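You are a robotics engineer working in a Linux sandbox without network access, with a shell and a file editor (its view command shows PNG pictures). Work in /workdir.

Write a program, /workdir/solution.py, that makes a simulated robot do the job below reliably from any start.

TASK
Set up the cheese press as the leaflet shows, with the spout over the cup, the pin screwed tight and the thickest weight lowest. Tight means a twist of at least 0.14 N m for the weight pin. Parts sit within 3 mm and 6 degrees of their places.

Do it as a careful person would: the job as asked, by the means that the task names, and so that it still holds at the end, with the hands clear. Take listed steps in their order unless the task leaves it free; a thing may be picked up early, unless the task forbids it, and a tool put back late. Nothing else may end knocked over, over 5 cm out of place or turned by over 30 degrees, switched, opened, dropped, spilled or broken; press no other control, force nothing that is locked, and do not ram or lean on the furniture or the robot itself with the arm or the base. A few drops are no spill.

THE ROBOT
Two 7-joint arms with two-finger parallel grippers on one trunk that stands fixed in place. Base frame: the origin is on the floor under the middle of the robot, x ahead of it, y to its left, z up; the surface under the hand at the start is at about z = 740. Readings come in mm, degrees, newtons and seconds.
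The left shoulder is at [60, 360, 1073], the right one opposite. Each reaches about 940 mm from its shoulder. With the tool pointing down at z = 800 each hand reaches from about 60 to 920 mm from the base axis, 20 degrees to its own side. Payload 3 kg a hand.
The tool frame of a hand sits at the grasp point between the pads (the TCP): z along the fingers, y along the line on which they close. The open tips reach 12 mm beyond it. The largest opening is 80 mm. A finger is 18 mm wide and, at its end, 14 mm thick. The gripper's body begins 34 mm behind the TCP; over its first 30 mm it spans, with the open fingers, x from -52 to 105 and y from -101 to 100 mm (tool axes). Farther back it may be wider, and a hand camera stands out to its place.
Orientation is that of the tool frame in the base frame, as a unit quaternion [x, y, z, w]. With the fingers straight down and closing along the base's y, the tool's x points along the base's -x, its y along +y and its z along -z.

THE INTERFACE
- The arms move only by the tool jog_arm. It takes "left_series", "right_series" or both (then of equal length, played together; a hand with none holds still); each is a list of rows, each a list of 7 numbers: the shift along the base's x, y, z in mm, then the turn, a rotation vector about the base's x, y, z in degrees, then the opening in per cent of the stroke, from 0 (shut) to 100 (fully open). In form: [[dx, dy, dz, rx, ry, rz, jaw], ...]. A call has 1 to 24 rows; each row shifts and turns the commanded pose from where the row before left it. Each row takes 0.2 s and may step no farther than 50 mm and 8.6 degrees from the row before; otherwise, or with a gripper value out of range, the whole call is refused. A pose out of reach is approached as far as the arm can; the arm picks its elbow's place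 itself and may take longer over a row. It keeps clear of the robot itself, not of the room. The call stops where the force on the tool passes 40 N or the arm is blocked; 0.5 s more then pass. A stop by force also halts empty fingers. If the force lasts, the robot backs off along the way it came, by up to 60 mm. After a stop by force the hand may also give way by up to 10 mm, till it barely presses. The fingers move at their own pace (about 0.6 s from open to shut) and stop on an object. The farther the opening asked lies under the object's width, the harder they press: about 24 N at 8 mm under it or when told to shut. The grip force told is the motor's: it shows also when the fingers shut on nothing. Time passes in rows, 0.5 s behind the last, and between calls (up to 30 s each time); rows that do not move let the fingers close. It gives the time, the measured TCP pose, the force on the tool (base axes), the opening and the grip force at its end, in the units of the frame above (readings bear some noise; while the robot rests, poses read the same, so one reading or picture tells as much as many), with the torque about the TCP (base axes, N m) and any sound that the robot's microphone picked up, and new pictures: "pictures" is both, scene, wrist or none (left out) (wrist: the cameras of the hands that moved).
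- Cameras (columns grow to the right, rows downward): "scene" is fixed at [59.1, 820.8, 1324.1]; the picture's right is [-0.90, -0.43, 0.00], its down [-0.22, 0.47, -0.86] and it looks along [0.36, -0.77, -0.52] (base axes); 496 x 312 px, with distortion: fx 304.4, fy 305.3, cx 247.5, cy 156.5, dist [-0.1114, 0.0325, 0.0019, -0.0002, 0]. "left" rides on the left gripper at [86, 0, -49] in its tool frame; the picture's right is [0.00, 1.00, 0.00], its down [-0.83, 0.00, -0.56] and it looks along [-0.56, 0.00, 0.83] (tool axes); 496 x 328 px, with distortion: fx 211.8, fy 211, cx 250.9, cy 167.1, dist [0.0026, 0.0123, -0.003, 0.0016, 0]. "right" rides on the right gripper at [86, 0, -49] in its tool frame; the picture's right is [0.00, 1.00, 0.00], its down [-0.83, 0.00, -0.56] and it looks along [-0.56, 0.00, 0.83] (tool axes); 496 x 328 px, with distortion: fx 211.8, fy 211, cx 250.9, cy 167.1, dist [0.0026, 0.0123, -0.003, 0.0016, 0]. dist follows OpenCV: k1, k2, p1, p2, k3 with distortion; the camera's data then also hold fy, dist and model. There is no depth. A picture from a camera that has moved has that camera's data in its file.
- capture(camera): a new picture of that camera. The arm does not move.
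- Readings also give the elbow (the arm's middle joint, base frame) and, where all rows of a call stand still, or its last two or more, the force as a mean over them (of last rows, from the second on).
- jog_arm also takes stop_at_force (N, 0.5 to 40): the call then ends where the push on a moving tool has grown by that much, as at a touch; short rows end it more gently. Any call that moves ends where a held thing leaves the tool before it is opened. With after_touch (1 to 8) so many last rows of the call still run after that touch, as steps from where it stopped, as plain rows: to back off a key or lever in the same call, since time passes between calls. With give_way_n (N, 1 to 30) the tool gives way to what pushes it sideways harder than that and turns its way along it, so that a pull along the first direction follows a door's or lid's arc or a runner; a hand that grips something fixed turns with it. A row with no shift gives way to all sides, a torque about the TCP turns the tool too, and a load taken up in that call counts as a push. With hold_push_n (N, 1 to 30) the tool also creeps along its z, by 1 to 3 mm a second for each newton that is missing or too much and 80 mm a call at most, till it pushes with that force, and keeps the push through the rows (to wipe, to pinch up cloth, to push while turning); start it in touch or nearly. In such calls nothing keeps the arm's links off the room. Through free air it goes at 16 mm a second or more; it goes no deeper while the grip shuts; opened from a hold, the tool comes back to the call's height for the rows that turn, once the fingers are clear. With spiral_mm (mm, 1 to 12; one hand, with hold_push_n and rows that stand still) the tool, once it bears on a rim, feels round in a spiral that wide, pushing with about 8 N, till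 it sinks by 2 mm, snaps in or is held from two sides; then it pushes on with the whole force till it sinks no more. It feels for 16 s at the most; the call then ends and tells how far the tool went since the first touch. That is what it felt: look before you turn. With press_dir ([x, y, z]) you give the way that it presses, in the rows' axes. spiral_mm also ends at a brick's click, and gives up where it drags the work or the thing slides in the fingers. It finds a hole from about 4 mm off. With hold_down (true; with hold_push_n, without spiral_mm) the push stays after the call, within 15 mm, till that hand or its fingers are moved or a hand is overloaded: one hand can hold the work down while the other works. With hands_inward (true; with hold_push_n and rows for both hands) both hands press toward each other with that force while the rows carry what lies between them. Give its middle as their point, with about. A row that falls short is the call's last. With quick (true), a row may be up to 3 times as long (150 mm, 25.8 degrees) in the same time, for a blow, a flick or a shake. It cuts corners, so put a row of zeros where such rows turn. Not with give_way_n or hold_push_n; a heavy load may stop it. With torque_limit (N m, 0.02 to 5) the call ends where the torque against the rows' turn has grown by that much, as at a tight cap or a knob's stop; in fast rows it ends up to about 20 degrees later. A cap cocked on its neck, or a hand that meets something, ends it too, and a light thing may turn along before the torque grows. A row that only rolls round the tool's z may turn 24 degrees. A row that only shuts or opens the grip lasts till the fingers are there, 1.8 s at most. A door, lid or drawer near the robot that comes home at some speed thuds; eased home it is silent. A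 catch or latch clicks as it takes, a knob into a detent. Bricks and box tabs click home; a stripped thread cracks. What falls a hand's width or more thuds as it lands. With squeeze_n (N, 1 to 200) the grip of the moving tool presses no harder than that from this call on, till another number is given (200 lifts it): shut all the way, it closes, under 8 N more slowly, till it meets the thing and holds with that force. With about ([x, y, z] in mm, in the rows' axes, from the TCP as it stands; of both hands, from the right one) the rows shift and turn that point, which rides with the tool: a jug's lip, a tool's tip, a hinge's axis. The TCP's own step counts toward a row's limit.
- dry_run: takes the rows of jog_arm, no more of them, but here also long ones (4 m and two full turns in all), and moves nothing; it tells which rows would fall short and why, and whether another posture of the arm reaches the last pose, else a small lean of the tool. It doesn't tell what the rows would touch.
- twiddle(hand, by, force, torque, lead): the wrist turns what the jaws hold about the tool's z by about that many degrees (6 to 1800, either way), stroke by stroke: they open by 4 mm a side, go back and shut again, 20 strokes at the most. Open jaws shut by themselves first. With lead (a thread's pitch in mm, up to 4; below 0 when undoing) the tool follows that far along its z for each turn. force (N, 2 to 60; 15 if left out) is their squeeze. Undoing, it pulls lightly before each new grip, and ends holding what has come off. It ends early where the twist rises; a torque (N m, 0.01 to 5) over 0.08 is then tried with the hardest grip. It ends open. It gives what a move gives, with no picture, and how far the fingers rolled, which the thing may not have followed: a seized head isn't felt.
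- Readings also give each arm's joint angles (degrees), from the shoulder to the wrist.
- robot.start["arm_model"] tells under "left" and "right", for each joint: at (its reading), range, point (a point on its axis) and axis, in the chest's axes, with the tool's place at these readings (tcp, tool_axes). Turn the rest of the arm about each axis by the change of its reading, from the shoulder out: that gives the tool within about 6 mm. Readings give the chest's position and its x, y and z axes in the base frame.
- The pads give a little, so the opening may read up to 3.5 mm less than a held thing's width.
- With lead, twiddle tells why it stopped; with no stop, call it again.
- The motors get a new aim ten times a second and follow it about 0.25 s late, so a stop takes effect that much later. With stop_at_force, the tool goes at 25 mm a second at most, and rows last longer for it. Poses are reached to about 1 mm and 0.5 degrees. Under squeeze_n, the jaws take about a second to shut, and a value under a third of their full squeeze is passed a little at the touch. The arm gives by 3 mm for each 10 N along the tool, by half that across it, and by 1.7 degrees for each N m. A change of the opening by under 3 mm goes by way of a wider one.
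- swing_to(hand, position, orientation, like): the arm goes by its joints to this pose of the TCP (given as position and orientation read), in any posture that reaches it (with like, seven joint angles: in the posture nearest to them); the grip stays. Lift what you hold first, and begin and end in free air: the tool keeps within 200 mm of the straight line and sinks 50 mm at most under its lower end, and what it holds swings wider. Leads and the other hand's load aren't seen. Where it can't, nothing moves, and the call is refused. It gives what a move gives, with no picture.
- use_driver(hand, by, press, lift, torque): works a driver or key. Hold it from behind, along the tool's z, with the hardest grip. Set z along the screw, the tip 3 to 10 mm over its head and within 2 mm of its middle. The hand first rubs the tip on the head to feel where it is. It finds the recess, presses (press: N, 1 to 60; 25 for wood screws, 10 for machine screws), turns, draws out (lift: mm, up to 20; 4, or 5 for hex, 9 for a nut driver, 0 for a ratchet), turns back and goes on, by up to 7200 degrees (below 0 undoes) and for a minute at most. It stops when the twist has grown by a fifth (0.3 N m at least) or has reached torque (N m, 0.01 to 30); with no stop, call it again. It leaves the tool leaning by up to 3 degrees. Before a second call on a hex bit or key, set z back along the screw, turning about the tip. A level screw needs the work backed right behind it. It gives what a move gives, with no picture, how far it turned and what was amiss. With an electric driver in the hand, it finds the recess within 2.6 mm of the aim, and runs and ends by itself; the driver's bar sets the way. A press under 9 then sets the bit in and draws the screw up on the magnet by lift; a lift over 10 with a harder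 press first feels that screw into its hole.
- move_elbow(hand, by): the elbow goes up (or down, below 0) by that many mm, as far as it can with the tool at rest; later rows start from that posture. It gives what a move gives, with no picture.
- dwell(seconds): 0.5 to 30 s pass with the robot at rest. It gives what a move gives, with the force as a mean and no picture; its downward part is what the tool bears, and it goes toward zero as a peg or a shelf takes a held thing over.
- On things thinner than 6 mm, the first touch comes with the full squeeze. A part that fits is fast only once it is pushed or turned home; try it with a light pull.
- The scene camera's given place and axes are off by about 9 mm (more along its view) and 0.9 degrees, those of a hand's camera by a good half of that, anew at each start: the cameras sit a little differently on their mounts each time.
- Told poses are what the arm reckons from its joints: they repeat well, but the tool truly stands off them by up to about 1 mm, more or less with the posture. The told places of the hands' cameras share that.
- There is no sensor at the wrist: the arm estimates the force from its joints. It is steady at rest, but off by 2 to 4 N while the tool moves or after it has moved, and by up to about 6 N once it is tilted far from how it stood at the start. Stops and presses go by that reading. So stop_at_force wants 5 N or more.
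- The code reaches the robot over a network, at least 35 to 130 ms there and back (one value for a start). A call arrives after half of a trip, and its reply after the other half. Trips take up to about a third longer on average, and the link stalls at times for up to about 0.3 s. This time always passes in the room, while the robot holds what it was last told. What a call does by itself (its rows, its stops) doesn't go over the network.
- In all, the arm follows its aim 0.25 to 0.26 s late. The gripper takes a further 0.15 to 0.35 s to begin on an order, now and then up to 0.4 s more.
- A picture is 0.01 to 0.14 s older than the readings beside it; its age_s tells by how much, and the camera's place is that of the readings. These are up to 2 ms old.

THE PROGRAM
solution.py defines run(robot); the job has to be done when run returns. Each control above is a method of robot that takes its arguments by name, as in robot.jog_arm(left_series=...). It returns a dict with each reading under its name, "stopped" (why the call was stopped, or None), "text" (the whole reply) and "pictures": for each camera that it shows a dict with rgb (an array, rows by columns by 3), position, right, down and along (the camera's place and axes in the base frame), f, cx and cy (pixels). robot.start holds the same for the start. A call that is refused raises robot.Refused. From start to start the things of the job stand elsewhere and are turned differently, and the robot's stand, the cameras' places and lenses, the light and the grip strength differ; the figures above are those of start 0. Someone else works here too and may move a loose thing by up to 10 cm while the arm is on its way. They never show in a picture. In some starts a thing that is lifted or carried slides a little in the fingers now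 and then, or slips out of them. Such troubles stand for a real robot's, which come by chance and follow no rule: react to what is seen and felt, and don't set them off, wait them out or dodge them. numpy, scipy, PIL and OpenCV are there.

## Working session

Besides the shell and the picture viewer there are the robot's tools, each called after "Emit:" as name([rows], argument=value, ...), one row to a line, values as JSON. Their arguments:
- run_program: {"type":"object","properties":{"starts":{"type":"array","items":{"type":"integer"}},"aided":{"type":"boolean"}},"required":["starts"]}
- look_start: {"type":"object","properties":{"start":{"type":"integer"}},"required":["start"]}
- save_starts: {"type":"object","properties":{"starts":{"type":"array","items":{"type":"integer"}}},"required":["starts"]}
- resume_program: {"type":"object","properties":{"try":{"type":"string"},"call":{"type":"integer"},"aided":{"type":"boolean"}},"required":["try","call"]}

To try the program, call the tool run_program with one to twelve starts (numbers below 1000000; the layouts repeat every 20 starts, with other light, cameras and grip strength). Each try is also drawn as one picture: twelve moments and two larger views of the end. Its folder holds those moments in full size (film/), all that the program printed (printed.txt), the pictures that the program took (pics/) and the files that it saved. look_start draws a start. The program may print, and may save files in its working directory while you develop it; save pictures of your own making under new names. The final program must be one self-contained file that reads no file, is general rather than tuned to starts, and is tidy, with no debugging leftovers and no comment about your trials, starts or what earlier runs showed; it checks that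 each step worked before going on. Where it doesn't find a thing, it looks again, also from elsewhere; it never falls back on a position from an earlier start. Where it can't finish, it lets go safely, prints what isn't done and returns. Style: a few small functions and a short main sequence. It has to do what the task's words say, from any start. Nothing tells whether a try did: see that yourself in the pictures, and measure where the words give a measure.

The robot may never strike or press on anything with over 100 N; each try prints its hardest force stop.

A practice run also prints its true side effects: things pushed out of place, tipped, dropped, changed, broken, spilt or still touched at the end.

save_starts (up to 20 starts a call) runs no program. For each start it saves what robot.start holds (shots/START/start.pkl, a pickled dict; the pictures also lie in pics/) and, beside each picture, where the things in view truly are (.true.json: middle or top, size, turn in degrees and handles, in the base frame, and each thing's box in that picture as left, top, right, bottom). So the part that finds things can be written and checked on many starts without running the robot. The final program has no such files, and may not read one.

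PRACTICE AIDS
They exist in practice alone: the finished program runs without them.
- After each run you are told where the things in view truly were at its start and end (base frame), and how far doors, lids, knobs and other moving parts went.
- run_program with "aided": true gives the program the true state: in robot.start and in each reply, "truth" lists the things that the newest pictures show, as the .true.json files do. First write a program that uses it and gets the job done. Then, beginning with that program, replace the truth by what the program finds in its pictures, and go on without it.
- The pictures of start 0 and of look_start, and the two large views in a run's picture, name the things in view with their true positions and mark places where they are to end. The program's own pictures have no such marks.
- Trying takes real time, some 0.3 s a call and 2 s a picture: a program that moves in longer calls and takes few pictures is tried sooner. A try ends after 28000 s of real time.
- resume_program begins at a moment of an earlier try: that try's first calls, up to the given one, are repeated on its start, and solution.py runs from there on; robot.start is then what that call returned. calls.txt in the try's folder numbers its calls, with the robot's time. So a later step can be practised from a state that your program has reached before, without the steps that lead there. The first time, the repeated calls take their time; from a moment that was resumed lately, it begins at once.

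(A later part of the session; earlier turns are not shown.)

```bash
cd /workdir && cat src/c_*.py
```

```text
# ---------------------------------------------------------------- seeing

FOUND = .45             # the share of an outline that has to lie on edges
HUES = {'red': (-18, 12), 'wood': (17, 41), 'yellow': (41, 64), 'green': (95, 170), 'blue': (200, 240)}


class View:
    """A picture of a wrist camera, straightened, with its gradients and colours."""

    def __init__(self, arm, picture):
        self.arm, self.tool, self.gap = arm, arm.pose, arm.gap
        self.told = shift(*picture['position'])
        self.told[:3, :3] = np.transpose([picture['right'], picture['down'], picture['along']])
        self.lens = np.array([[picture['f'], 0, picture['cx']], [0, picture['fy'], picture['cy']], [0, 0, 1]])
        self.size = picture['rgb'].shape[1::-1]
        maps = cv2.initUndistortRectifyMap(self.lens, np.array(picture['dist']), None, self.lens, self.size, cv2.CV_32FC1)
        self.image = cv2.remap(picture['rgb'].astype('f4'), *maps, cv2.INTER_CUBIC, borderMode=cv2.BORDER_REPLICATE)
        smooth = cv2.GaussianBlur(self.image, (0, 0), .6)
        self.du, self.dv = cv2.Scharr(smooth, -1, 1, 0, scale=1 / 32), cv2.Scharr(smooth, -1, 0, 1, scale=1 / 32)
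        self.grain = np.percentile(np.sqrt((self.du ** 2 + self.dv ** 2).sum(2)), 35) + .2
        self.mask_fingers()

    def mask_fingers(self):
        self.frame = np.pad(np.ones((self.size[1] - 8, self.size[0] - 8), 'u1'), 4)
        self.open = self.frame.copy()
        self.mask(fingers(self.gap), self.tool)

    def from_tool(self):
        """The same picture in the tool frame, where a load stands still from one picture to the next."""
        view = copy.copy(self)
        view.told, view.open = inverse(self.tool) @ self.told, self.frame
        return view

    def mask(self, faces, pose):
        """Takes what these faces cover out of the picture's open part."""
        free = np.ones_like(self.open)
        for face in self.project(faces, pose):
            cv2.fillConvexPoly(free, np.round(face).astype('i4'), 0)
        self.open &= cv2.erode(free, np.ones((7, 7)))

    @property
    def pose(self):
        return self.told @ self.arm.mount

    def project(self, points, pose=np.eye(4)):
        """The pixels of points that are given in the frame of that pose."""
        local = moved(inverse(self.pose) @ pose, points) @ self.lens.T
        return local[..., :2] / np.maximum(local[..., 2:], 1)

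    def cells(self, pixels):
        """Row and column for each pixel; those outside the picture land on its border."""
        index = np.clip(pixels + .5, 0, np.array(self.size) - 1).astype('i4')
        return index[..., 1], index[..., 0]

    def coloured(self, colour):
        """Where the picture has this colour."""
        grey = np.median(self.image / (self.image.mean(2, keepdims=True) + 1), (0, 1))
        hue, saturation, _ = cv2.split(cv2.cvtColor(cv2.blur(self.image, (3, 3)) / grey.astype('f4'), cv2.COLOR_RGB2HSV))
        if colour == 'plain':
            return saturation < .3
        low, high = HUES[colour]
        return (saturation > .22) & ((hue - low) % 360 < high - low)

    def edge_field(self, blur):
        """The way that edges run near each pixel, as a complex number of twice their angle."""
        squares = ((self.dv - 1j * self.du) ** 2).sum(2)
        squares /= np.abs(squares) + (3 * self.grain) ** 2
        real, imaginary, weight = (cv2.GaussianBlur(part, (0, 0), blur) for part in (squares.real, squares.imag, np.abs(squares)))
        return (real + 1j * imaginary) / (weight + .3 / blur)

    def outline(self, thing, pose, others=()):
        """The edge pieces of a thing that this picture should show."""
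        eye = self.pose[None, :3, 3]
        middles, spans = thing.shape.outline(moved(inverse(pose), eye)[0])
        shown = self.open[self.cells(self.project(middles, pose))] > 0
        for other in others:
            back = inverse(other.pose)
            shown[shown] = ~other.shape.hides(moved(back, eye)[0], moved(back @ pose, middles[shown]))
        return middles[shown], spans[shown]

    def edges_near(self, middles, spans, pose, reach):
        """For edge pieces: the nearest edges in the picture, their normals, their length, and whether there are any."""
        pixels = self.project(middles, pose)
        along = self.project(middles + spans, pose) - pixels
        normal = unit(along)[:, ::-1] * [1, -1]
        offsets = np.arange(-reach - .5, reach + .51, .5)
        spots = pixels[:, None] + offsets[:, None] * normal[:, None]
        du, dv = (sum(cv2.remap(part, (spots + side * unit(along)[:, None]).astype('f4'), None, cv2.INTER_CUBIC)
                      for side in (-1.2, 0, 1.2)) / 3 for part in (self.du, self.dv))
        u, v = normal.T[:, :, None, None]
        across, lengthwise = length(u * du + v * dv), length(v * du - u * dv)
        before, here, after = across[:, :-2], across[:, 1:-1], across[:, 2:]
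        peaks = (here >= before) & (here > after) & (here > 1.8 * self.grain) & (here > 1.7 * lengthwise[:, 1:-1])
        worth = peaks * np.sqrt(here) * np.exp(-(offsets[1:-1] / reach) ** 2)
        exact = offsets[1:-1] + .25 * np.clip((after - before) / (2 * here - before - after + 1e-6), -1, 1)
        offset = (worth * exact).sum(1) / (worth.sum(1) + 1e-9)
        return pixels + offset[:, None] * normal, normal, length(along), peaks.any(1)


def pull(thing, pose, views, slack, others, pivot, reaches, calibrate=False):
    """Moves the pose (and, to calibrate, the camera on its mount) till the outline lies on the pictures' edges.

    slack says how far the pose may be off, along and about the pivot's axes; reaches, how many pixels
    away edges are sought in each round.
    """
    arm, mount = views[0].arm, views[0].arm.mount
    stiffness = 1 / np.array([*slack, 5, 5, 8, .5, .5, .5][:12 if calibrate else 6]) ** 2
    state = np.zeros(len(stiffness))
    limits = [max(2, round(.35 * thing.shape.width * view.lens[0, 0] / length(view.pose[:3, 3] - middle(thing, pose))))
              for view in views]        # a search as wide as the thing would end on its highlights

    def posed(state):
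        if calibrate:
            arm.mount = mount @ nudge(state[6:])
        return pivot @ nudge(state[:6]) @ inverse(pivot) @ pose

    def misses(state):
        trial = posed(state)
        return np.concatenate([((view.project(middles, trial) - pixels) * normals).sum(1)
                               for view, middles, pixels, normals, *_ in found])

    for number, reach in enumerate(reaches):
        now = posed(state)
        if number % 3 == 0:
            outlines = [(view, *view.outline(thing, now, others)) for view in views]
        found = [(view, middles, *view.edges_near(middles, spans, now, min(reach, limit)))
                 for (view, middles, spans), limit in zip(outlines, limits) if len(middles)]
        if not found:
            break
        weights = np.concatenate([sizes * there / np.sqrt(sizes.sum()) for *_, sizes, there in found]) * (10 if calibrate else 3)
        miss = misses(state)
        slopes = np.stack([misses(state + .01 * step) - miss for step in np.eye(len(state))], 1) / .01
        change = np.zeros(len(state))
        for scale in reach / np.array([.7, 1, 1.5, 2]):
            weighed = slopes.T * weights / (1 + ((miss + slopes @ change) / scale) ** 2) ** 2
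            change = -np.linalg.solve(weighed @ slopes + np.diag(stiffness), weighed @ miss + stiffness * state)
        state += change
    return posed(state)


def agreement(thing, pose, views, others=()):
    """The share of the outline that lies on edges in the pictures, and the outline's length in pixels."""
    matched, total = 0., 0.
    for view in views:
        middles, spans = view.outline(thing, pose, others)
        if len(middles):
            *_, sizes, there = view.edges_near(middles, spans, pose, 1)
            matched, total = matched + sizes @ there, total + sizes.sum()
    return matched / (total + 20), total


def fit(thing, pose, views, slack, others=(), pivot=None):
    """The pose that suits the pictures: one close by, unless one farther off is clearly better."""
    if pivot is None:
        pivot = pose @ shift(*thing.shape.middle)
    close, far = (pull(thing, pose, views, slack, others, pivot, reaches)
                  for reaches in ((2.5, 2, 1.5, 1.5), (8, 6, 4, 3, 2, 1.5, 1.5, 1.5)))
    share, size = agreement(thing, close, views, others)
    return far if agreement(thing, far, views, others)[0] > share + .015 + 12 / (size + 1) else close


def best_turn(thing, pose, views, others):
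    """The pose turned about its own axis as suits the pictures; a fit misses that on a nearly round thing."""
    spin = max(range(-12, 13), key=lambda spin: agreement(thing, pose @ turn(z=spin), views, others)[0] + .025 * (spin == 0))
    return pose @ turn(z=spin)


def middle(thing, pose):
    return moved(pose, thing.shape.middle[None])[0]


def end_for_end(thing, pose):
    return pose @ turn(y=180) @ shift(z=-2 * thing.shape.middle[2])


def settle(thing, pose, views, others, slack=6):
    """Fits a thing that rests on something. A lean of a few degrees is taken only on good evidence."""
    spin = 6 if thing.period else .01
    if not thing.pinch and thing.name != 'base':
        return fit(thing, pose, views, [slack, slack, .1, .01, .01, spin], others)
    if thing.topples and tilt(pose) > 45:
        poses = [fit(thing, end, views, [slack, slack, *lean, 10], others, pivot=shift(*middle(thing, end)))
                 for lean in ((.5, 1, 1), (6, 8, 8)) for end in (pose, end_for_end(thing, pose))]
        shares = np.array([agreement(thing, pose, views, others)[0] for pose in poses])
        return poses[np.argmax(shares - [0, .02, .04, .06])]
    if thing.name == 'post':
        return fit(thing, levelled(pose), views, [slack, slack, .1, .4, .4, spin], others, pivot=pose)
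    pose = fit(thing, pose, views, [slack, slack, slack / 2, 6, 6, spin], others)
    if tilt(pose) < min(4, 170 / thing.shape.radius):
        pose = fit(thing, levelled(pose), views, [3, 3, 1.5, .2, .2, spin], others)
    return pose


def refit_grasp(part, grasp, views):
    """The pose in the tool frame of a part that may have slid or swung, and the pictures that still hold for it."""
    hand = Thing('fingers', Shape(fingers(views[-1].gap - 1)))
    hand.pose = np.eye(4)
    slack = 3, 1.5, 4, 1.5, part.shape.radius / 16, 3 if part.period or part.pinch[0] else .01
    if len(views) > 1:          # a wider search would end on the rim of the seat behind the part
        found = pull(part, grasp, views, slack, [hand], hand.pose, (1, 1))
    else:
        found = fit(part, grasp, views, slack, [hand], hand.pose)
    best = agreement(part, found, views[-1:], [hand])[0]
    for slide, swing in (0, 0), (7, 0), (-7, 0), (14, 0), (0, 10), (0, -10), (7, 20), (7, -20):
        if best < (FOUND if swing else .62 if len(views) > 1 else .8):
            pose = fit(part, turn(y=swing) @ grasp @ shift(z=-slide), views[-1:], slack, [hand], hand.pose)
            share = agreement(part, pose, views[-1:], [hand])[0]
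            if share > best + (.16 if swing else .08):
                best, found, views = share, pose, views[-1:]
    return (found, views) if best > FOUND else (grasp, [])


@functools.cache
def template(shape, direction):
    """A few edge pieces and face points of a shape as they show from afar in one direction."""
    toward = unit(np.array(direction))
    eye = shape.middle + 400 * toward
    middles, spans = shape.outline(eye)
    reached = np.cumsum(length(np.cross(spans, toward)))
    chosen = np.searchsorted(reached, (np.arange(36) + .5) / 36 * reached[-1])
    points = np.random.default_rng(0).permutation(shape.sparse)[:150]
    return np.stack([middles[chosen], spans[chosen], np.resize(points[~shape.hides(eye, points)], (36, 3))])


def likeness(thing, attitude, places, view, field, colour):
    """For a thing in one attitude at many places: how much of it is in view, and how well edges and colour match."""
    camera = inverse(view.pose)
    towards = np.round(2.6 * unit((view.pose[:3, 3] - places) @ attitude[:3, :3]))
    _, first, which = np.unique(towards @ [64, 8, 1], return_index=True, return_inverse=True)
    patterns = np.array([template(thing.shape, tuple(towards[i])) for i in first])
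    middles, spans, points = (patterns @ (view.lens @ (camera @ attitude)[:3, :3]).T).astype('f4').swapaxes(0, 1)
    origins = (moved(camera, places) @ view.lens.T).astype('f4')[:, None]
    middles, spans, points = middles[which] + origins, spans[which], points[which, :12] + origins
    pixels = middles[..., :2] / np.maximum(middles[..., 2:], 1)
    along = np.ascontiguousarray(spans[..., :2] - pixels * spans[..., 2:]).view('c8')[..., 0]
    cells = view.cells(pixels)
    shown = view.open[cells]
    match = (field[cells] * along.conj() / (along + 1e-9)).real * shown
    cells = view.cells(points[..., :2] / np.maximum(points[..., 2:], 1))
    return shown.mean(1), match.mean(1), view.open[cells].mean(1), (colour[cells] * view.open[cells]).mean(1)


def on_its_side(thing):
    return shift(z=thing.shape.skin[:, 0].max()) @ turn(y=90) @ shift(*-thing.shape.middle)


def attitudes(thing, step, lean):
    """The ways in which a thing may rest at a place, with its axis so far from upright."""
    spins = np.arange(0, 360, np.degrees(step / thing.shape.radius))
    if lean == 90:
        return [turn(z=spin) @ on_its_side(thing) for spin in spins[spins < 180]]
    if lean:
        return [turn(z=spin) @ shift(z=thing.shape.width / 2) @ turn(y=lean) for spin in spins]
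    if not thing.pinch and thing.name != 'base':
        return [turn(z=spin) for spin in spins if abs(wrapped(spin)) < 25]
    return [turn(z=spin) for spin in spins if spin <= thing.period]


def guesses(thing, views, free_places, lean):
    """The likeliest poses of a thing, each with its score, from a grid over the free places."""
    step = np.clip(thing.shape.width / 8, 6, 20)
    places = free_places(step)
    choices = attitudes(thing, step, lean)
    sums = np.zeros((4, len(choices), len(places)), 'f4')
    for view in views:
        field, colour = view.edge_field(step / 4), view.coloured(thing.colour)
        near = cv2.dilate(view.open * colour, np.ones((2 * int(step),) * 2))
        for number, attitude in enumerate(choices):
            there = view.cells(view.project(places + middle(thing, attitude)))
            hopeful = (near[there] > 0) | (thing.shape.radius > 150)
            sums[::2, number, (view.open[there] > 0) & ~hopeful] += 1
            if hopeful.any():
                sums[:, number, hopeful] += likeness(thing, attitude, places[hopeful] + attitude[:3, 3], view, field, colour)
    scores = sums[1] / (sums[0] + .7) * sums[3] / (sums[2] + .1)
    found = []
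    for _ in range(5 + 7 * (thing.name == 'board')):
        number, place = np.unravel_index(scores.argmax(), scores.shape)
        found.append((shift(*places[place]) @ choices[number], scores[number, place]))
        alike = np.array([length(rotvec(choice @ choices[number].T)) < 25 for choice in choices])
        scores[np.ix_(alike, length(places - places[place]) < 25)] = -1
    return found
```

```bash
cd /workdir && cat src/d_*.py src/e_*.py
```

```text
# ---------------------------------------------------------------- the arms

HAND = hand_points()
WRIST = np.array([(x, y, -np.sqrt(52 ** 2 - x * x) if x < 15 else .35 * x - 55)
                  for x in range(-50, 200, 10) for y in range(-120, 121, 10)])


class Arm:
    """One arm: its readings, its reach, its moves and its camera."""

    def __init__(self, robot, side):
        self.robot, self.side = robot, side
        self.sign = 1 if side == 'left' else -1
        model = robot.start['arm_model'][side]
        chest = np.array(robot.start['chest position'])
        self.home, self.limits = np.array(model['at']), np.array(model['range'])
        self.pivots, self.axes = np.array(model['point']) + chest, unit(np.array(model['axis']))
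        self.home_tool = shift(*(model['tcp'] + chest))
        self.home_tool[:3, :3] = Rotation.from_matrix(np.transpose(model['tool_axes'])).as_matrix()
        self.shoulder = self.pivots[0]
        self.mount = np.eye(4)          # the camera's true place on its mount
        self.opening = 80.
        self.load = None                # the thing held
        self.grasp = None               # its pose in the tool frame
        self.grasp_views = []           # the pictures that show this pose
        self.read(robot.start)

    def read(self, reply):
        self.pose = shift(*reply[self.side + '_position'])
        self.pose[:3, :3] = Rotation.from_quat(reply[self.side + '_orientation']).as_matrix()
        self.gap = reply[self.side + '_finger_gap']
        if self.load:
            self.load.pose = self.pose @ self.grasp
        return reply

    def chain(self, joints):
        """The joints' places and axes and the tool's poses for rows of joint angles."""
        pose = np.tile(np.eye(4), (len(joints), 1, 1))
        pivots, axes = [], []
        for pivot, axis, angles in zip(self.pivots, self.axes, (joints - self.home).T):
            pivots.append(moved(pose, pivot[None])[:, 0])
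            axes.append(pose[:, :3, :3] @ axis)
            step = np.tile(np.eye(4), (len(joints), 1, 1))
            step[:, :3, :3] = Rotation.from_rotvec(angles[:, None] * axis, degrees=True).as_matrix()
            step[:, :3, 3] = pivot - step[:, :3, :3] @ pivot
            pose = pose @ step
        return np.stack(pivots, 1), np.stack(axes, 1), pose @ self.home_tool

    def bearing(self, poses):
        """The direction and distance from the shoulder, and the tool's roll from that direction."""
        offset = poses[..., :2, 3] - self.shoulder[:2]
        direction = np.degrees(np.arctan2(offset[..., 1], offset[..., 0]))
        return direction, length(offset), wrapped(heading(poses) - direction + 45 * self.sign) - 45 * self.sign

    def reach(self, poses):
        """For tool poses, with the elbow up: the joints' degrees to spare, below 0 if out of reach."""
        direction, _, roll = self.bearing(poses)
        joints = np.tile([0., 25, 0, 105, 0, 55, 0], (len(poses), 1))
        joints[:, 0], joints[:, 6] = -self.sign * direction, self.sign * roll
        free = [0, 1, 3, 4, 5, 6]
        for _ in range(25):
            pivots, axes, tool = self.chain(joints)
            miss = np.hstack([(poses - tool)[:, :3, 3] / 300, np.radians(rotvec(poses @ inverse(tool)))])
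            levers = np.cross(axes, tool[:, None, :3, 3] - pivots) / 300
            slopes = np.concatenate([levers, axes], 2)[:, free]
            step = np.linalg.solve(slopes @ slopes.swapaxes(1, 2) + 1e-3 * np.eye(6), slopes @ miss[..., None])
            joints[:, free] += np.clip(np.degrees(step[..., 0]), -15, 15)
        low = np.maximum(self.limits[:, 0] + 8, [-180, -90, -180, 36, -100, -12, -360])
        high = np.minimum(self.limits[:, 1] - [8, 8, 8, 2, 8, 8, 12], [180, 90, 180, 180, 100, 180, 360])
        return np.where(np.abs(miss).max(1) < .005, np.minimum(joints - low, high - joints).min(1), -1)

    def bulk(self, poses):
        """For tool poses: points on the hand behind the fingers, and under the wrist and the forearm."""
        inward = unit((self.shoulder - poses[:, :3, 3]) * [1, 1, 0])
        across = np.cross([0, 0, 1], inward)
        axis = poses[:, :3, 2]
        wrist = poses[:, :3, 3] - 207 * axis + 88 * unit(np.cross(axis, across))
        frames = np.stack([inward, across, np.cross(inward, across)], 1)
        return np.hstack([moved(poses, HAND), wrist[:, None] + WRIST @ frames])

    def jog(self, rows, **options):
        """Plays rows of shifts and turns; tells why they were stopped, if they were."""
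        rows = [[*map(float, row), self.opening / .8] for row in rows]
        for first in range(0, len(rows), 24):
            reply = self.read(self.robot.jog_arm(**{self.side + '_series': rows[first:first + 24]}, **options))
            if reply['stopped']:
                return reply['stopped']
        return None

    def follow(self, *poses, pace=40., **options):
        """Moves through poses at so many mm a row."""
        rows, last = [], self.pose
        for pose in poses:
            step = np.r_[(pose - last)[:3, 3], rotvec(pose @ inverse(last))]
            count = int(max(length(step[:3]) / pace, length(step[3:]) / 8)) + 1
            rows += [step / count] * count
            last = pose
        return self.jog(rows, **options)

    def set_opening(self, opening):
        self.opening = opening
        self.jog([np.zeros(6)])

    def expect_free(self, stopped):
        """Makes sure after a move that the load is still held and that nothing was in the way."""
        if self.load and self.gap < max(1.2, self.load.pinch[2] - 6):
            lost, self.load = self.load, None
            lost.sure = False
            raise Trouble('it slipped out of the fingers')
        if stopped:
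            raise Trouble('the arm was stopped: ' + stopped)

    def creep(self, goal):
        """Lines up with the goal and goes straight up or down to it, feeling for anything in the way."""
        height = (self.pose - goal)[2, 3]
        for left in np.linspace(height, 0, int(abs(height) / 60) + 2)[int(height < 0):]:
            if self.follow(raised(goal, left), pace=5, stop_at_force=7):
                self.expect_free(None)
                self.expect_free(self.follow(raised(goal, left), pace=5, stop_at_force=7))
        self.expect_free(None)

    def take(self, part):
        """Shuts the fingers on a part and lifts it a little."""
        self.set_opening(0)
        if not max(1.2, part.pinch[2] - 6) < self.gap < part.pinch[2] + 4:
            self.set_opening(part.pinch[3])
            part.sure = False
            raise Trouble('the fingers missed it')
        self.load, self.grasp, self.grasp_views = part, inverse(self.pose) @ part.pose, []
        self.expect_free(self.follow(raised(self.pose, 30), pace=6))

    def insert(self, goal, entry, leeway):
        """Lowers the load gently; tells whether the tool got so near to the goal, and else draws it out again."""
        self.creep(raised(goal, entry + 4))
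        stops, self.grasp_views = 0, []
        for height, pace in (max(entry - 5, -1.5), 1.3), (-1.5, 3), (-1.5, 1.3), (-1.5, 1.3):
            if stops < 2 and (self.pose - goal)[2, 3] > max(height, 2.5):
                stops += bool(self.follow(raised(goal, height), pace=pace, stop_at_force=6))
                self.expect_free(None)
        if (self.pose - goal)[2, 3] > leeway:
            self.creep(raised(goal, entry + 10))
            return False
        return True

    def let_go(self, slide):
        part, self.load = self.load, None
        part.pose = raised(part.pose, -slide)
        self.set_opening(part.pinch[3])
        self.creep(raised(self.pose, 70))

    def held_points(self):
        """Points on the fingers and the load, in the tool frame."""
        if not self.load:
            return finger_points(round(max(self.opening, self.gap)))
        return np.vstack([finger_points(round(self.gap)), moved(self.grasp, self.load.shape.sparse)])

    def back_off(self, heights):
        """Goes straight up till the hand is over the things round it."""
        rise = heights.headroom(self, self.pose[None], self.held_points())[0]
        if rise > 0:
            self.follow(raised(self.pose, rise), pace=8)

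    def look(self):
        """Takes a picture, and measures in it how the load sits in the fingers."""
        view = View(self, self.robot.capture(camera=self.side)['pictures'][self.side])
        if self.load:
            self.grasp, self.grasp_views = refit_grasp(self.load, self.grasp, self.grasp_views[-2:] + [view.from_tool()])
            self.load.pose = self.pose @ self.grasp
            view.mask(self.load.shape.faces, self.load.pose)
        return view

    def route(self, goal, bend=0.):
        """Poses from here to the goal round the shoulder, drawn in toward it by bend on the way."""
        ends = np.array([self.pose, goal])
        direction, distance, roll = self.bearing(ends)
        lean = [turn(z=-heading(end)) @ shift(*-end[:3, 3]) @ end for end in ends]
        change = rotvec(lean[1] @ inverse(lean[0]))
        count = int(max((apart(*ends) + 2 * abs(bend)) / 25, np.ptp(direction + roll) / 6, length(change) / 5)) + 2
        parts = np.linspace(0, 1, count)
        table = np.linspace(*np.transpose([direction, distance, roll, ends[:, 2, 3]]), count)
        return np.array([shift(*self.shoulder[:2], z) @ turn(z=angle) @ shift(radius - bend * np.sin(np.pi * part))
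                         @ turn(z=spin) @ turn(*part * change) @ lean[0]
                         for part, (angle, radius, spin, z) in zip(parts, table)])

    def vantage(self, point, roll, z, aside):
        """A tool pose at that height from which the camera sees the point, so far aside of its axis, or None."""
        direction = self.bearing(shift(*point))[0]
        tools = np.array([turn(z=direction - self.sign * roll) @ turn(y=lean) @ DOWN for lean in (15, 30, 0, 45, -15)])
        eyes, sights = tools[:, :3, :3] @ [86, 0, -49], tools[:, :3, :3] @ [-.53, aside, .85]
        tools[:, :3, 3] = point - eyes + sights * (z + eyes[:, 2:] - point[2]) / sights[:, 2:]
        return next(iter(tools[self.reach(tools) > 8]), None)


# ---------------------------------------------------------------- choosing grips and ways

MARGINS = (2, 4, 6, 9, 13, 20)
CRAMP = np.array([np.inf, 12, 5, 2.5, 1, .4, 0])        # the cost of keeping only so many of the margins
SPINS = np.arange(0, 360, 5)
TURNS = np.array([turn(z=spin) for spin in SPINS])
PITCHES = (0, 10, -10, 20, -20, 30, -30, 42, -42, 65, -65, 90, -90)
LOOK = 85.                                              # how far over its goal the hand takes its first look


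class Heights:
    """The height of some things over each square mm of the table, widened by each of the margins."""

    def __init__(self, things):
        top = np.full((1400, 1900), TABLE, 'f4')
        for thing in things:
            points = moved(thing.pose, thing.shape.skin)
            np.maximum.at(top.ravel(), self.cells(points), points[:, 2].astype('f4'))
        self.layers = []
        for width in range(1, MARGINS[-1] + 1):
            top = cv2.dilate(top, cv2.getStructuringElement(cv2.MORPH_CROSS if width % 3 != 2 else cv2.MORPH_RECT, (3, 3)))
            if width in MARGINS:
                self.layers.append(top.ravel())

    @staticmethod
    def cells(points):
        return np.clip(points[..., :2] + [150.5, 950.5], 0, [1399, 1899]).astype(int) @ [1900, 1]

    def at(self, points, layer=0):
        return self.layers[layer][self.cells(points)]

    def rise(self, points, layers=slice(None)):
        """How far each set of points has to rise to be clear, for each margin."""
        cells = self.cells(points)
        return np.array([(layer[cells] - points[..., 2]).max(-1) for layer in self.layers[layers]])

    def headroom(self, arm, tools, held):
        """How far tool poses have to rise for travel, with the points that are held in the tool frame."""
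        points = np.hstack([arm.bulk(tools), moved(tools, held)])
        return np.maximum(self.rise(points, slice(-1, None))[0] + 16, TABLE + 95 - points[..., 2].min(1))


def grips(part, pitches=PITCHES):
    """Tool poses in a part's frame, in families that differ by a turn about its axis, the straightest first."""
    radius, height, width, _ = part.pinch
    for pitch in pitches:
        steep = abs(pitch) > 40
        back = -np.sign(pitch) * max(0, 16.5 - width / 2) if steep and not radius else 0
        tips = 12 * np.cos(np.radians(pitch)) + 9 * np.sin(np.radians(abs(pitch)))
        heights = np.arange(height, 20, -60) if abs(pitch) == 90 else [height + tips - 12]
        for z in heights if part.topples or not steep else ():
            for flip in (0, 180)[:1 + bool(radius)]:
                yield pitch, TURNS @ shift(0, radius, z) @ turn(z=flip) @ shift(back) @ turn(y=-pitch) @ DOWN


def strain(arm, part, pose, tools, heights):
    """How awkward it is to hold a part at a pose with each tool pose: inf if out of reach or blocked."""
    roll, across = arm.bearing(tools)[2], -arm.sign * tools[:, 1, 3]
    cost = (tilt(tools @ DOWN) / 16) ** 2 + (roll / 110) ** 2 + (6 * tools[:, 2, 1]) ** 2 + 20 * (across > 260)
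    cost[(across > 400) | (tools[:, 2, 2] > -.3)] = np.inf
    spare = arm.reach(tools)
    cost[spare < 0] = np.inf
    live = np.isfinite(cost)
    if live.any():
        tools, tips = tools[live], finger_points(part.pinch[3])
        body = (heights.rise(arm.bulk(tools)) < -2).sum(0)
        jaws = (heights.rise(moved(tools, tips)) < 1).sum(0)
        held = moved(inverse(tools) @ pose, part.shape.sparse[::3])
        held = np.hstack([held, np.broadcast_to(tips[::5], (len(tools), *tips[::5].shape))])
        spare = np.minimum(spare[live], arm.reach(raised(tools, np.maximum(heights.headroom(arm, tools, held), LOOK))))
        cost[live] += CRAMP[body] + CRAMP[jaws] / 2 + np.where(spare < 0, np.inf, 4 * np.exp(-spare / 8))
    return cost


def clear_of(part, family):
    """Which grips of a family keep the hand off the part itself."""
    rest = Thing(part.name, part.shape)
    rest.pose = shift(500, 0, TABLE + 200)
    tools = rest.pose @ family
    points = moved(tools, np.vstack([HAND, finger_points(part.pinch[3])]))
    by_spout = (part.name == 'tray') & (family[:, 0, 3] < -45)
    return (Heights([rest]).rise(points, slice(1))[0] < 1) & ~by_spout


def best_grip(arms, part, start, goal, heights, pitches=PITCHES):
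    """The cost, the arm and the grip that take a part best from one pose to another."""
    paired = (SPINS[:, None] - SPINS) % (part.period or 5) == 0
    best = np.inf, None, None
    for pitch, family in grips(part, pitches):
        if tilt(start) < 45 and (pitch / 16) ** 2 > best[0]:
            break
        for arm in arms:
            taking = strain(arm, part, start, start @ family, heights) + (arm.sign * start[1, 3] < 0)
            if np.isfinite(taking).any():
                giving = strain(arm, part, goal, goal @ family, heights)
                costs = taking + np.where(paired, giving, np.inf).min(1)
                if costs.min() < best[0]:
                    costs[~clear_of(part, family)] = np.inf
                if costs.min() < best[0]:
                    best = costs.min(), arm, family[costs.argmin()]
    return best


def best_way(arm, goal, heights):
    """Poses that take the hand and its load over the things to the goal."""
    best, way, held = np.inf, None, arm.held_points()
    for bend in (0, 60, -60, 130, 220):
        poses = arm.route(goal, bend)
        least = poses[:, 2, 3] + np.maximum(heights.headroom(arm, poses, held), 0)
        steps = np.abs(np.subtract.outer(*[np.arange(len(poses))] * 2))
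        poses[:, 2, 3] = (least - 15 * np.maximum(steps - 2, 0)).max(1)
        cost = poses[:, 2, 3].max() + abs(bend) / 2 + 1000 * (arm.reach(poses) < 0).sum()
        if cost < best:
            best, way = cost, poses
        if best < max(arm.pose[2, 3], goal[2, 3], way[0, 2, 3], way[-1, 2, 3]) + 30:
            break
    return way
```

```bash
cd /workdir && cat src/f_*.py
```

```text
# ---------------------------------------------------------------- moving and looking at the table

SURVEY = [(330, 470, 0), (340, 170, 25), (720, 170, 0), (760, 480, -30)]       # x, y to the arm's side, roll
HIGH = 1070.            # the hand passes over everything here


class Bench:
    """The robot with what it knows of the table."""

    def __init__(self, robot):
        self.robot, self.kit = robot, Kit()
        self.arms = [Arm(robot, 'right'), Arm(robot, 'left')]
        self.press = [self.kit.base]        # the parts that are in place

    def heights(self, *but):
        return Heights(self.kit.known(*but))

    def holder(self):
        """The arm that holds something, if one does."""
        return next((arm for arm in self.arms if arm.load), None)

    def others(self, thing):
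        """The things on the table that may hide this one."""
        return self.kit.known(thing, *[arm.load for arm in self.arms])

    # -- moving

    def travel(self, arm, goal):
        """Takes the hand to the goal, or as near over it as is roomy; the other hand makes way first."""
        for other in self.arms:
            if other is not arm and other.sign * other.pose[1, 3] < 480:
                self.park(other)
        self.go(arm, goal)

    def park(self, arm):
        self.go(arm, shift(400, 540 * arm.sign, 1130) @ DOWN)

    def go(self, arm, goal):
        way = best_way(arm, goal, self.heights(arm.load))
        if apart(arm.pose, way[0]) > 3:
            arm.expect_free(arm.follow(way[0], pace=20))
        arm.expect_free(arm.follow(*way[1:]))
        if apart(arm.pose, way[-1]) > 8 or angle_between(arm.pose, way[-1]) > 4:
            raise Trouble('the arm fell short of its goal')

    def approach(self, arm, thing, aim, hover):
        """Comes down to so far over aim(), refitting the thing on the way; tells whether the aim has held."""
        planned, views = aim(), []
        self.travel(arm, raised(planned, hover + 45))
        while True:
            views = views[-1:] + [arm.look()]
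            if not self.confirm(thing, views):
                self.find_again(thing)
                return False
            if len(views) == 1 and not self.undisturbed(arm, views, thing):
                return False
            if apart(aim(), planned) > 8 or angle_between(aim(), planned) > 6:
                return False
            above = (arm.pose - aim())[2, 3] - hover
            if above < 10:
                return True
            arm.creep(raised(aim(), hover if above < 80 else hover + 45))

    def view_from(self, arm, point, roll, z=HIGH, aside=0):
        """A picture of the point in a list, which is empty if the hand can't get there."""
        tool = arm.vantage(np.array(point, float), roll, z, aside)
        if tool is None:
            return []
        self.travel(arm, tool)
        return [arm.look()]

    def views_of(self, pose, rolls=(-40, 30, 100), z=HIGH):
        """Pictures of a place from several sides, by the nearest free hand."""
        arm = max((arm for arm in self.arms if not arm.load), key=lambda arm: arm.sign * pose[1, 3])
        return [view for roll in rolls for view in self.view_from(arm, (*pose[:2, 3], TABLE + 30), roll, z)]

    def overview(self, twist=0):
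        return [view for arm in self.arms[::-1] if not arm.load for x, y, roll in SURVEY
                for view in self.view_from(arm, (x, arm.sign * y, TABLE), roll + twist)]

    # -- finding

    def put(self, thing, pose):
        """Notes where a thing is; the base takes along what is built on it."""
        if thing is self.kit.base:
            for part in self.press[1:]:
                part.pose = pose @ inverse(thing.pose) @ part.pose
        thing.pose, thing.sure = pose, True

    def confirm(self, thing, views):
        """Refits a thing; tells whether the newest picture allows for it being about where it was."""
        if thing in self.kit.boards:
            return True
        others = self.others(thing)
        if thing in self.press:
            pose = fit(thing, thing.pose, views, [4, 4, 1.5, .2, .2, 2 if thing.period else .01], others)
        else:
            pose = settle(thing, thing.pose, views, others)
        if thing is self.kit.tray:
            pose = best_turn(thing, pose, views, others)
        telling = max(120, 2.2 * thing.shape.width)         # a shorter outline says too little
        share, size = agreement(thing, pose, views[-1:], others)
        if size > telling and share < FOUND:
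            return False
        if agreement(thing, pose, views, others)[1] > telling:
            self.put(thing, pose)
        return True

    def missing(self, thing, views):
        """Tells whether the pictures should show the thing at its pose, but don't."""
        share, size = agreement(thing, thing.pose, views, self.others(thing))
        return size > 150 and share < .3

    def undisturbed(self, arm, views, but):
        """Tells whether the loose things in view have stayed; notes the new places of those that haven't."""
        stayed, here = True, arm.pose
        for thing in self.others(but):
            if thing.pinch and thing not in self.press + self.kit.posts and self.missing(thing, views):
                before = thing.pose
                self.search(thing, views if arm.load else self.views_of(before), True, [before])
                stayed &= apart(before, thing.pose) < 10
        if stayed and apart(arm.pose, here) > 3:
            self.travel(arm, here)
        return stayed

    def free_places(self, thing, near, step):
        """Points where a thing may rest: anywhere near its last place, or else on the open table and the boards."""
        places = np.stack(np.meshgrid(np.arange(*AREA[:2], step), np.arange(*AREA[2:], step), TABLE), -1).reshape(-1, 3)
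        boards = [board for board in self.kit.boards if board.pose is not None]
        if near:
            places = places[length((places - thing.pose[:3, 3])[:, :2]) < 240]
            under = boards if thing is self.kit.base else self.others(thing)
        elif thing.name == 'board':
            room = np.minimum(places[:, :2] - AREA[::2], AREA[1::2] - places[:, :2]).min(1)
            return places[np.all([room > 150] + [length(places - board.pose[:3, 3]) > 280 for board in boards], 0)]
        else:
            places, under = places[self.heights(thing, *boards).at(places, 3) <= TABLE], boards
        places[:, 2] = Heights(under).at(places)
        return places

    def search(self, thing, views, near=False, likely=()):
        """Looks for a thing in pictures, at the likely poses too; tells whether it was found."""
        if not views:
            return False
        others = [other for other in self.others(thing) if thing is not self.kit.base or other not in self.press]
        places = functools.partial(self.free_places, thing, near)
        leans = [0, 90] if thing.topples and len(views) > 1 else [0]
        if near and thing in self.kit.posts:
            leans += [78, 65, 52]
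        scored = [guess for lean in leans for guess in guesses(thing, views, places, lean)]
        poses = [pose for pose, score in scored if score >= .6 * max(score for _, score in scored)]
        twins = [middle(other, other.pose) for other in others if other.name == thing.name]
        best, found = FOUND + .15 * (len(views) < 2), None
        for pose in [*likely, *poses]:
            pose = settle(thing, pose, views, others, 12)
            share = agreement(thing, pose, views, others)[0]
            sunk = moved(pose, thing.shape.sparse)[:, 2].min() < TABLE - 9
            if share > best and not sunk and all(length(middle(thing, pose) - twin) > 25 for twin in twins):
                best, found = share, pose
        thing.sure = found is not None
        if thing.sure:
            self.put(thing, found)
        return thing.sure

    def find_again(self, thing, likely=()):
        """Looks for a thing round its last place, then all over the table."""
        if thing.pose is not None and self.search(thing, self.views_of(thing.pose), True, [thing.pose, *likely]):
            return
        if not self.search(thing, self.overview(twist=45)):
            raise Trouble(f'the {thing.name} was not found')

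    def calibrate(self, arm):
        """Learns the camera's place on the hand from pictures of the base, taken from all round."""
        base = self.kit.base
        for _ in range(3):
            centre = base.pose[:3, 3] + [0, 0, 50]
            views = [view for roll, aside in ((-75, .5), (-10, -.5), (50, .5), (110, 0), (165, -.5))
                     for view in self.view_from(arm, centre, roll, 1020, aside)]
            start = shift(*base.pose[:2, 3], TABLE) @ turn(z=heading(base.pose))
            pose = pull(base, start, views, [10, 10, 1, .05, .05, 5], (), start, (12, 12, 8, 6, 4, 3, 2, 1.5, 1.5), True)
            if len(views) > 2 and min(agreement(base, pose, [view])[0] for view in views) > .55:
                self.put(base, pose)
                return views
            arm.mount = np.eye(4)
            self.find_again(base)
        raise Trouble('the cameras could not be calibrated')

    def survey(self):
        """Calibrates the cameras and finds the things; what is missed is looked for again in its turn."""
        kit = self.kit
        for arm in self.arms:
            arm.follow(raised(arm.pose, max(0, HIGH - arm.pose[2, 3])))
        views = self.overview()
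        if not self.search(kit.base, views):
            self.find_again(kit.base)
        views += [view for arm in self.arms for view in self.calibrate(arm)][::2]
        for view in views:
            view.mask_fingers()
        self.search_rest(views)
        if kit.unseen():
            self.search_rest(views + self.overview(twist=45))

    def search_rest(self, views):
        kit = self.kit
        for thing in kit.unseen():
            if self.search(thing, views) and thing in kit.posts and tilt(thing.pose) < 10:
                foot = shift(*middle(thing, thing.pose)[:2], TABLE + BOARD)
                thing.pose = kit.holders[kit.posts.index(thing)].pose = foot
        for board in kit.boards:
            if board.sure and kit.plate.sure and apart(board.pose, kit.plate.pose) < 260:
                kit.rest.pose = board.pose
```

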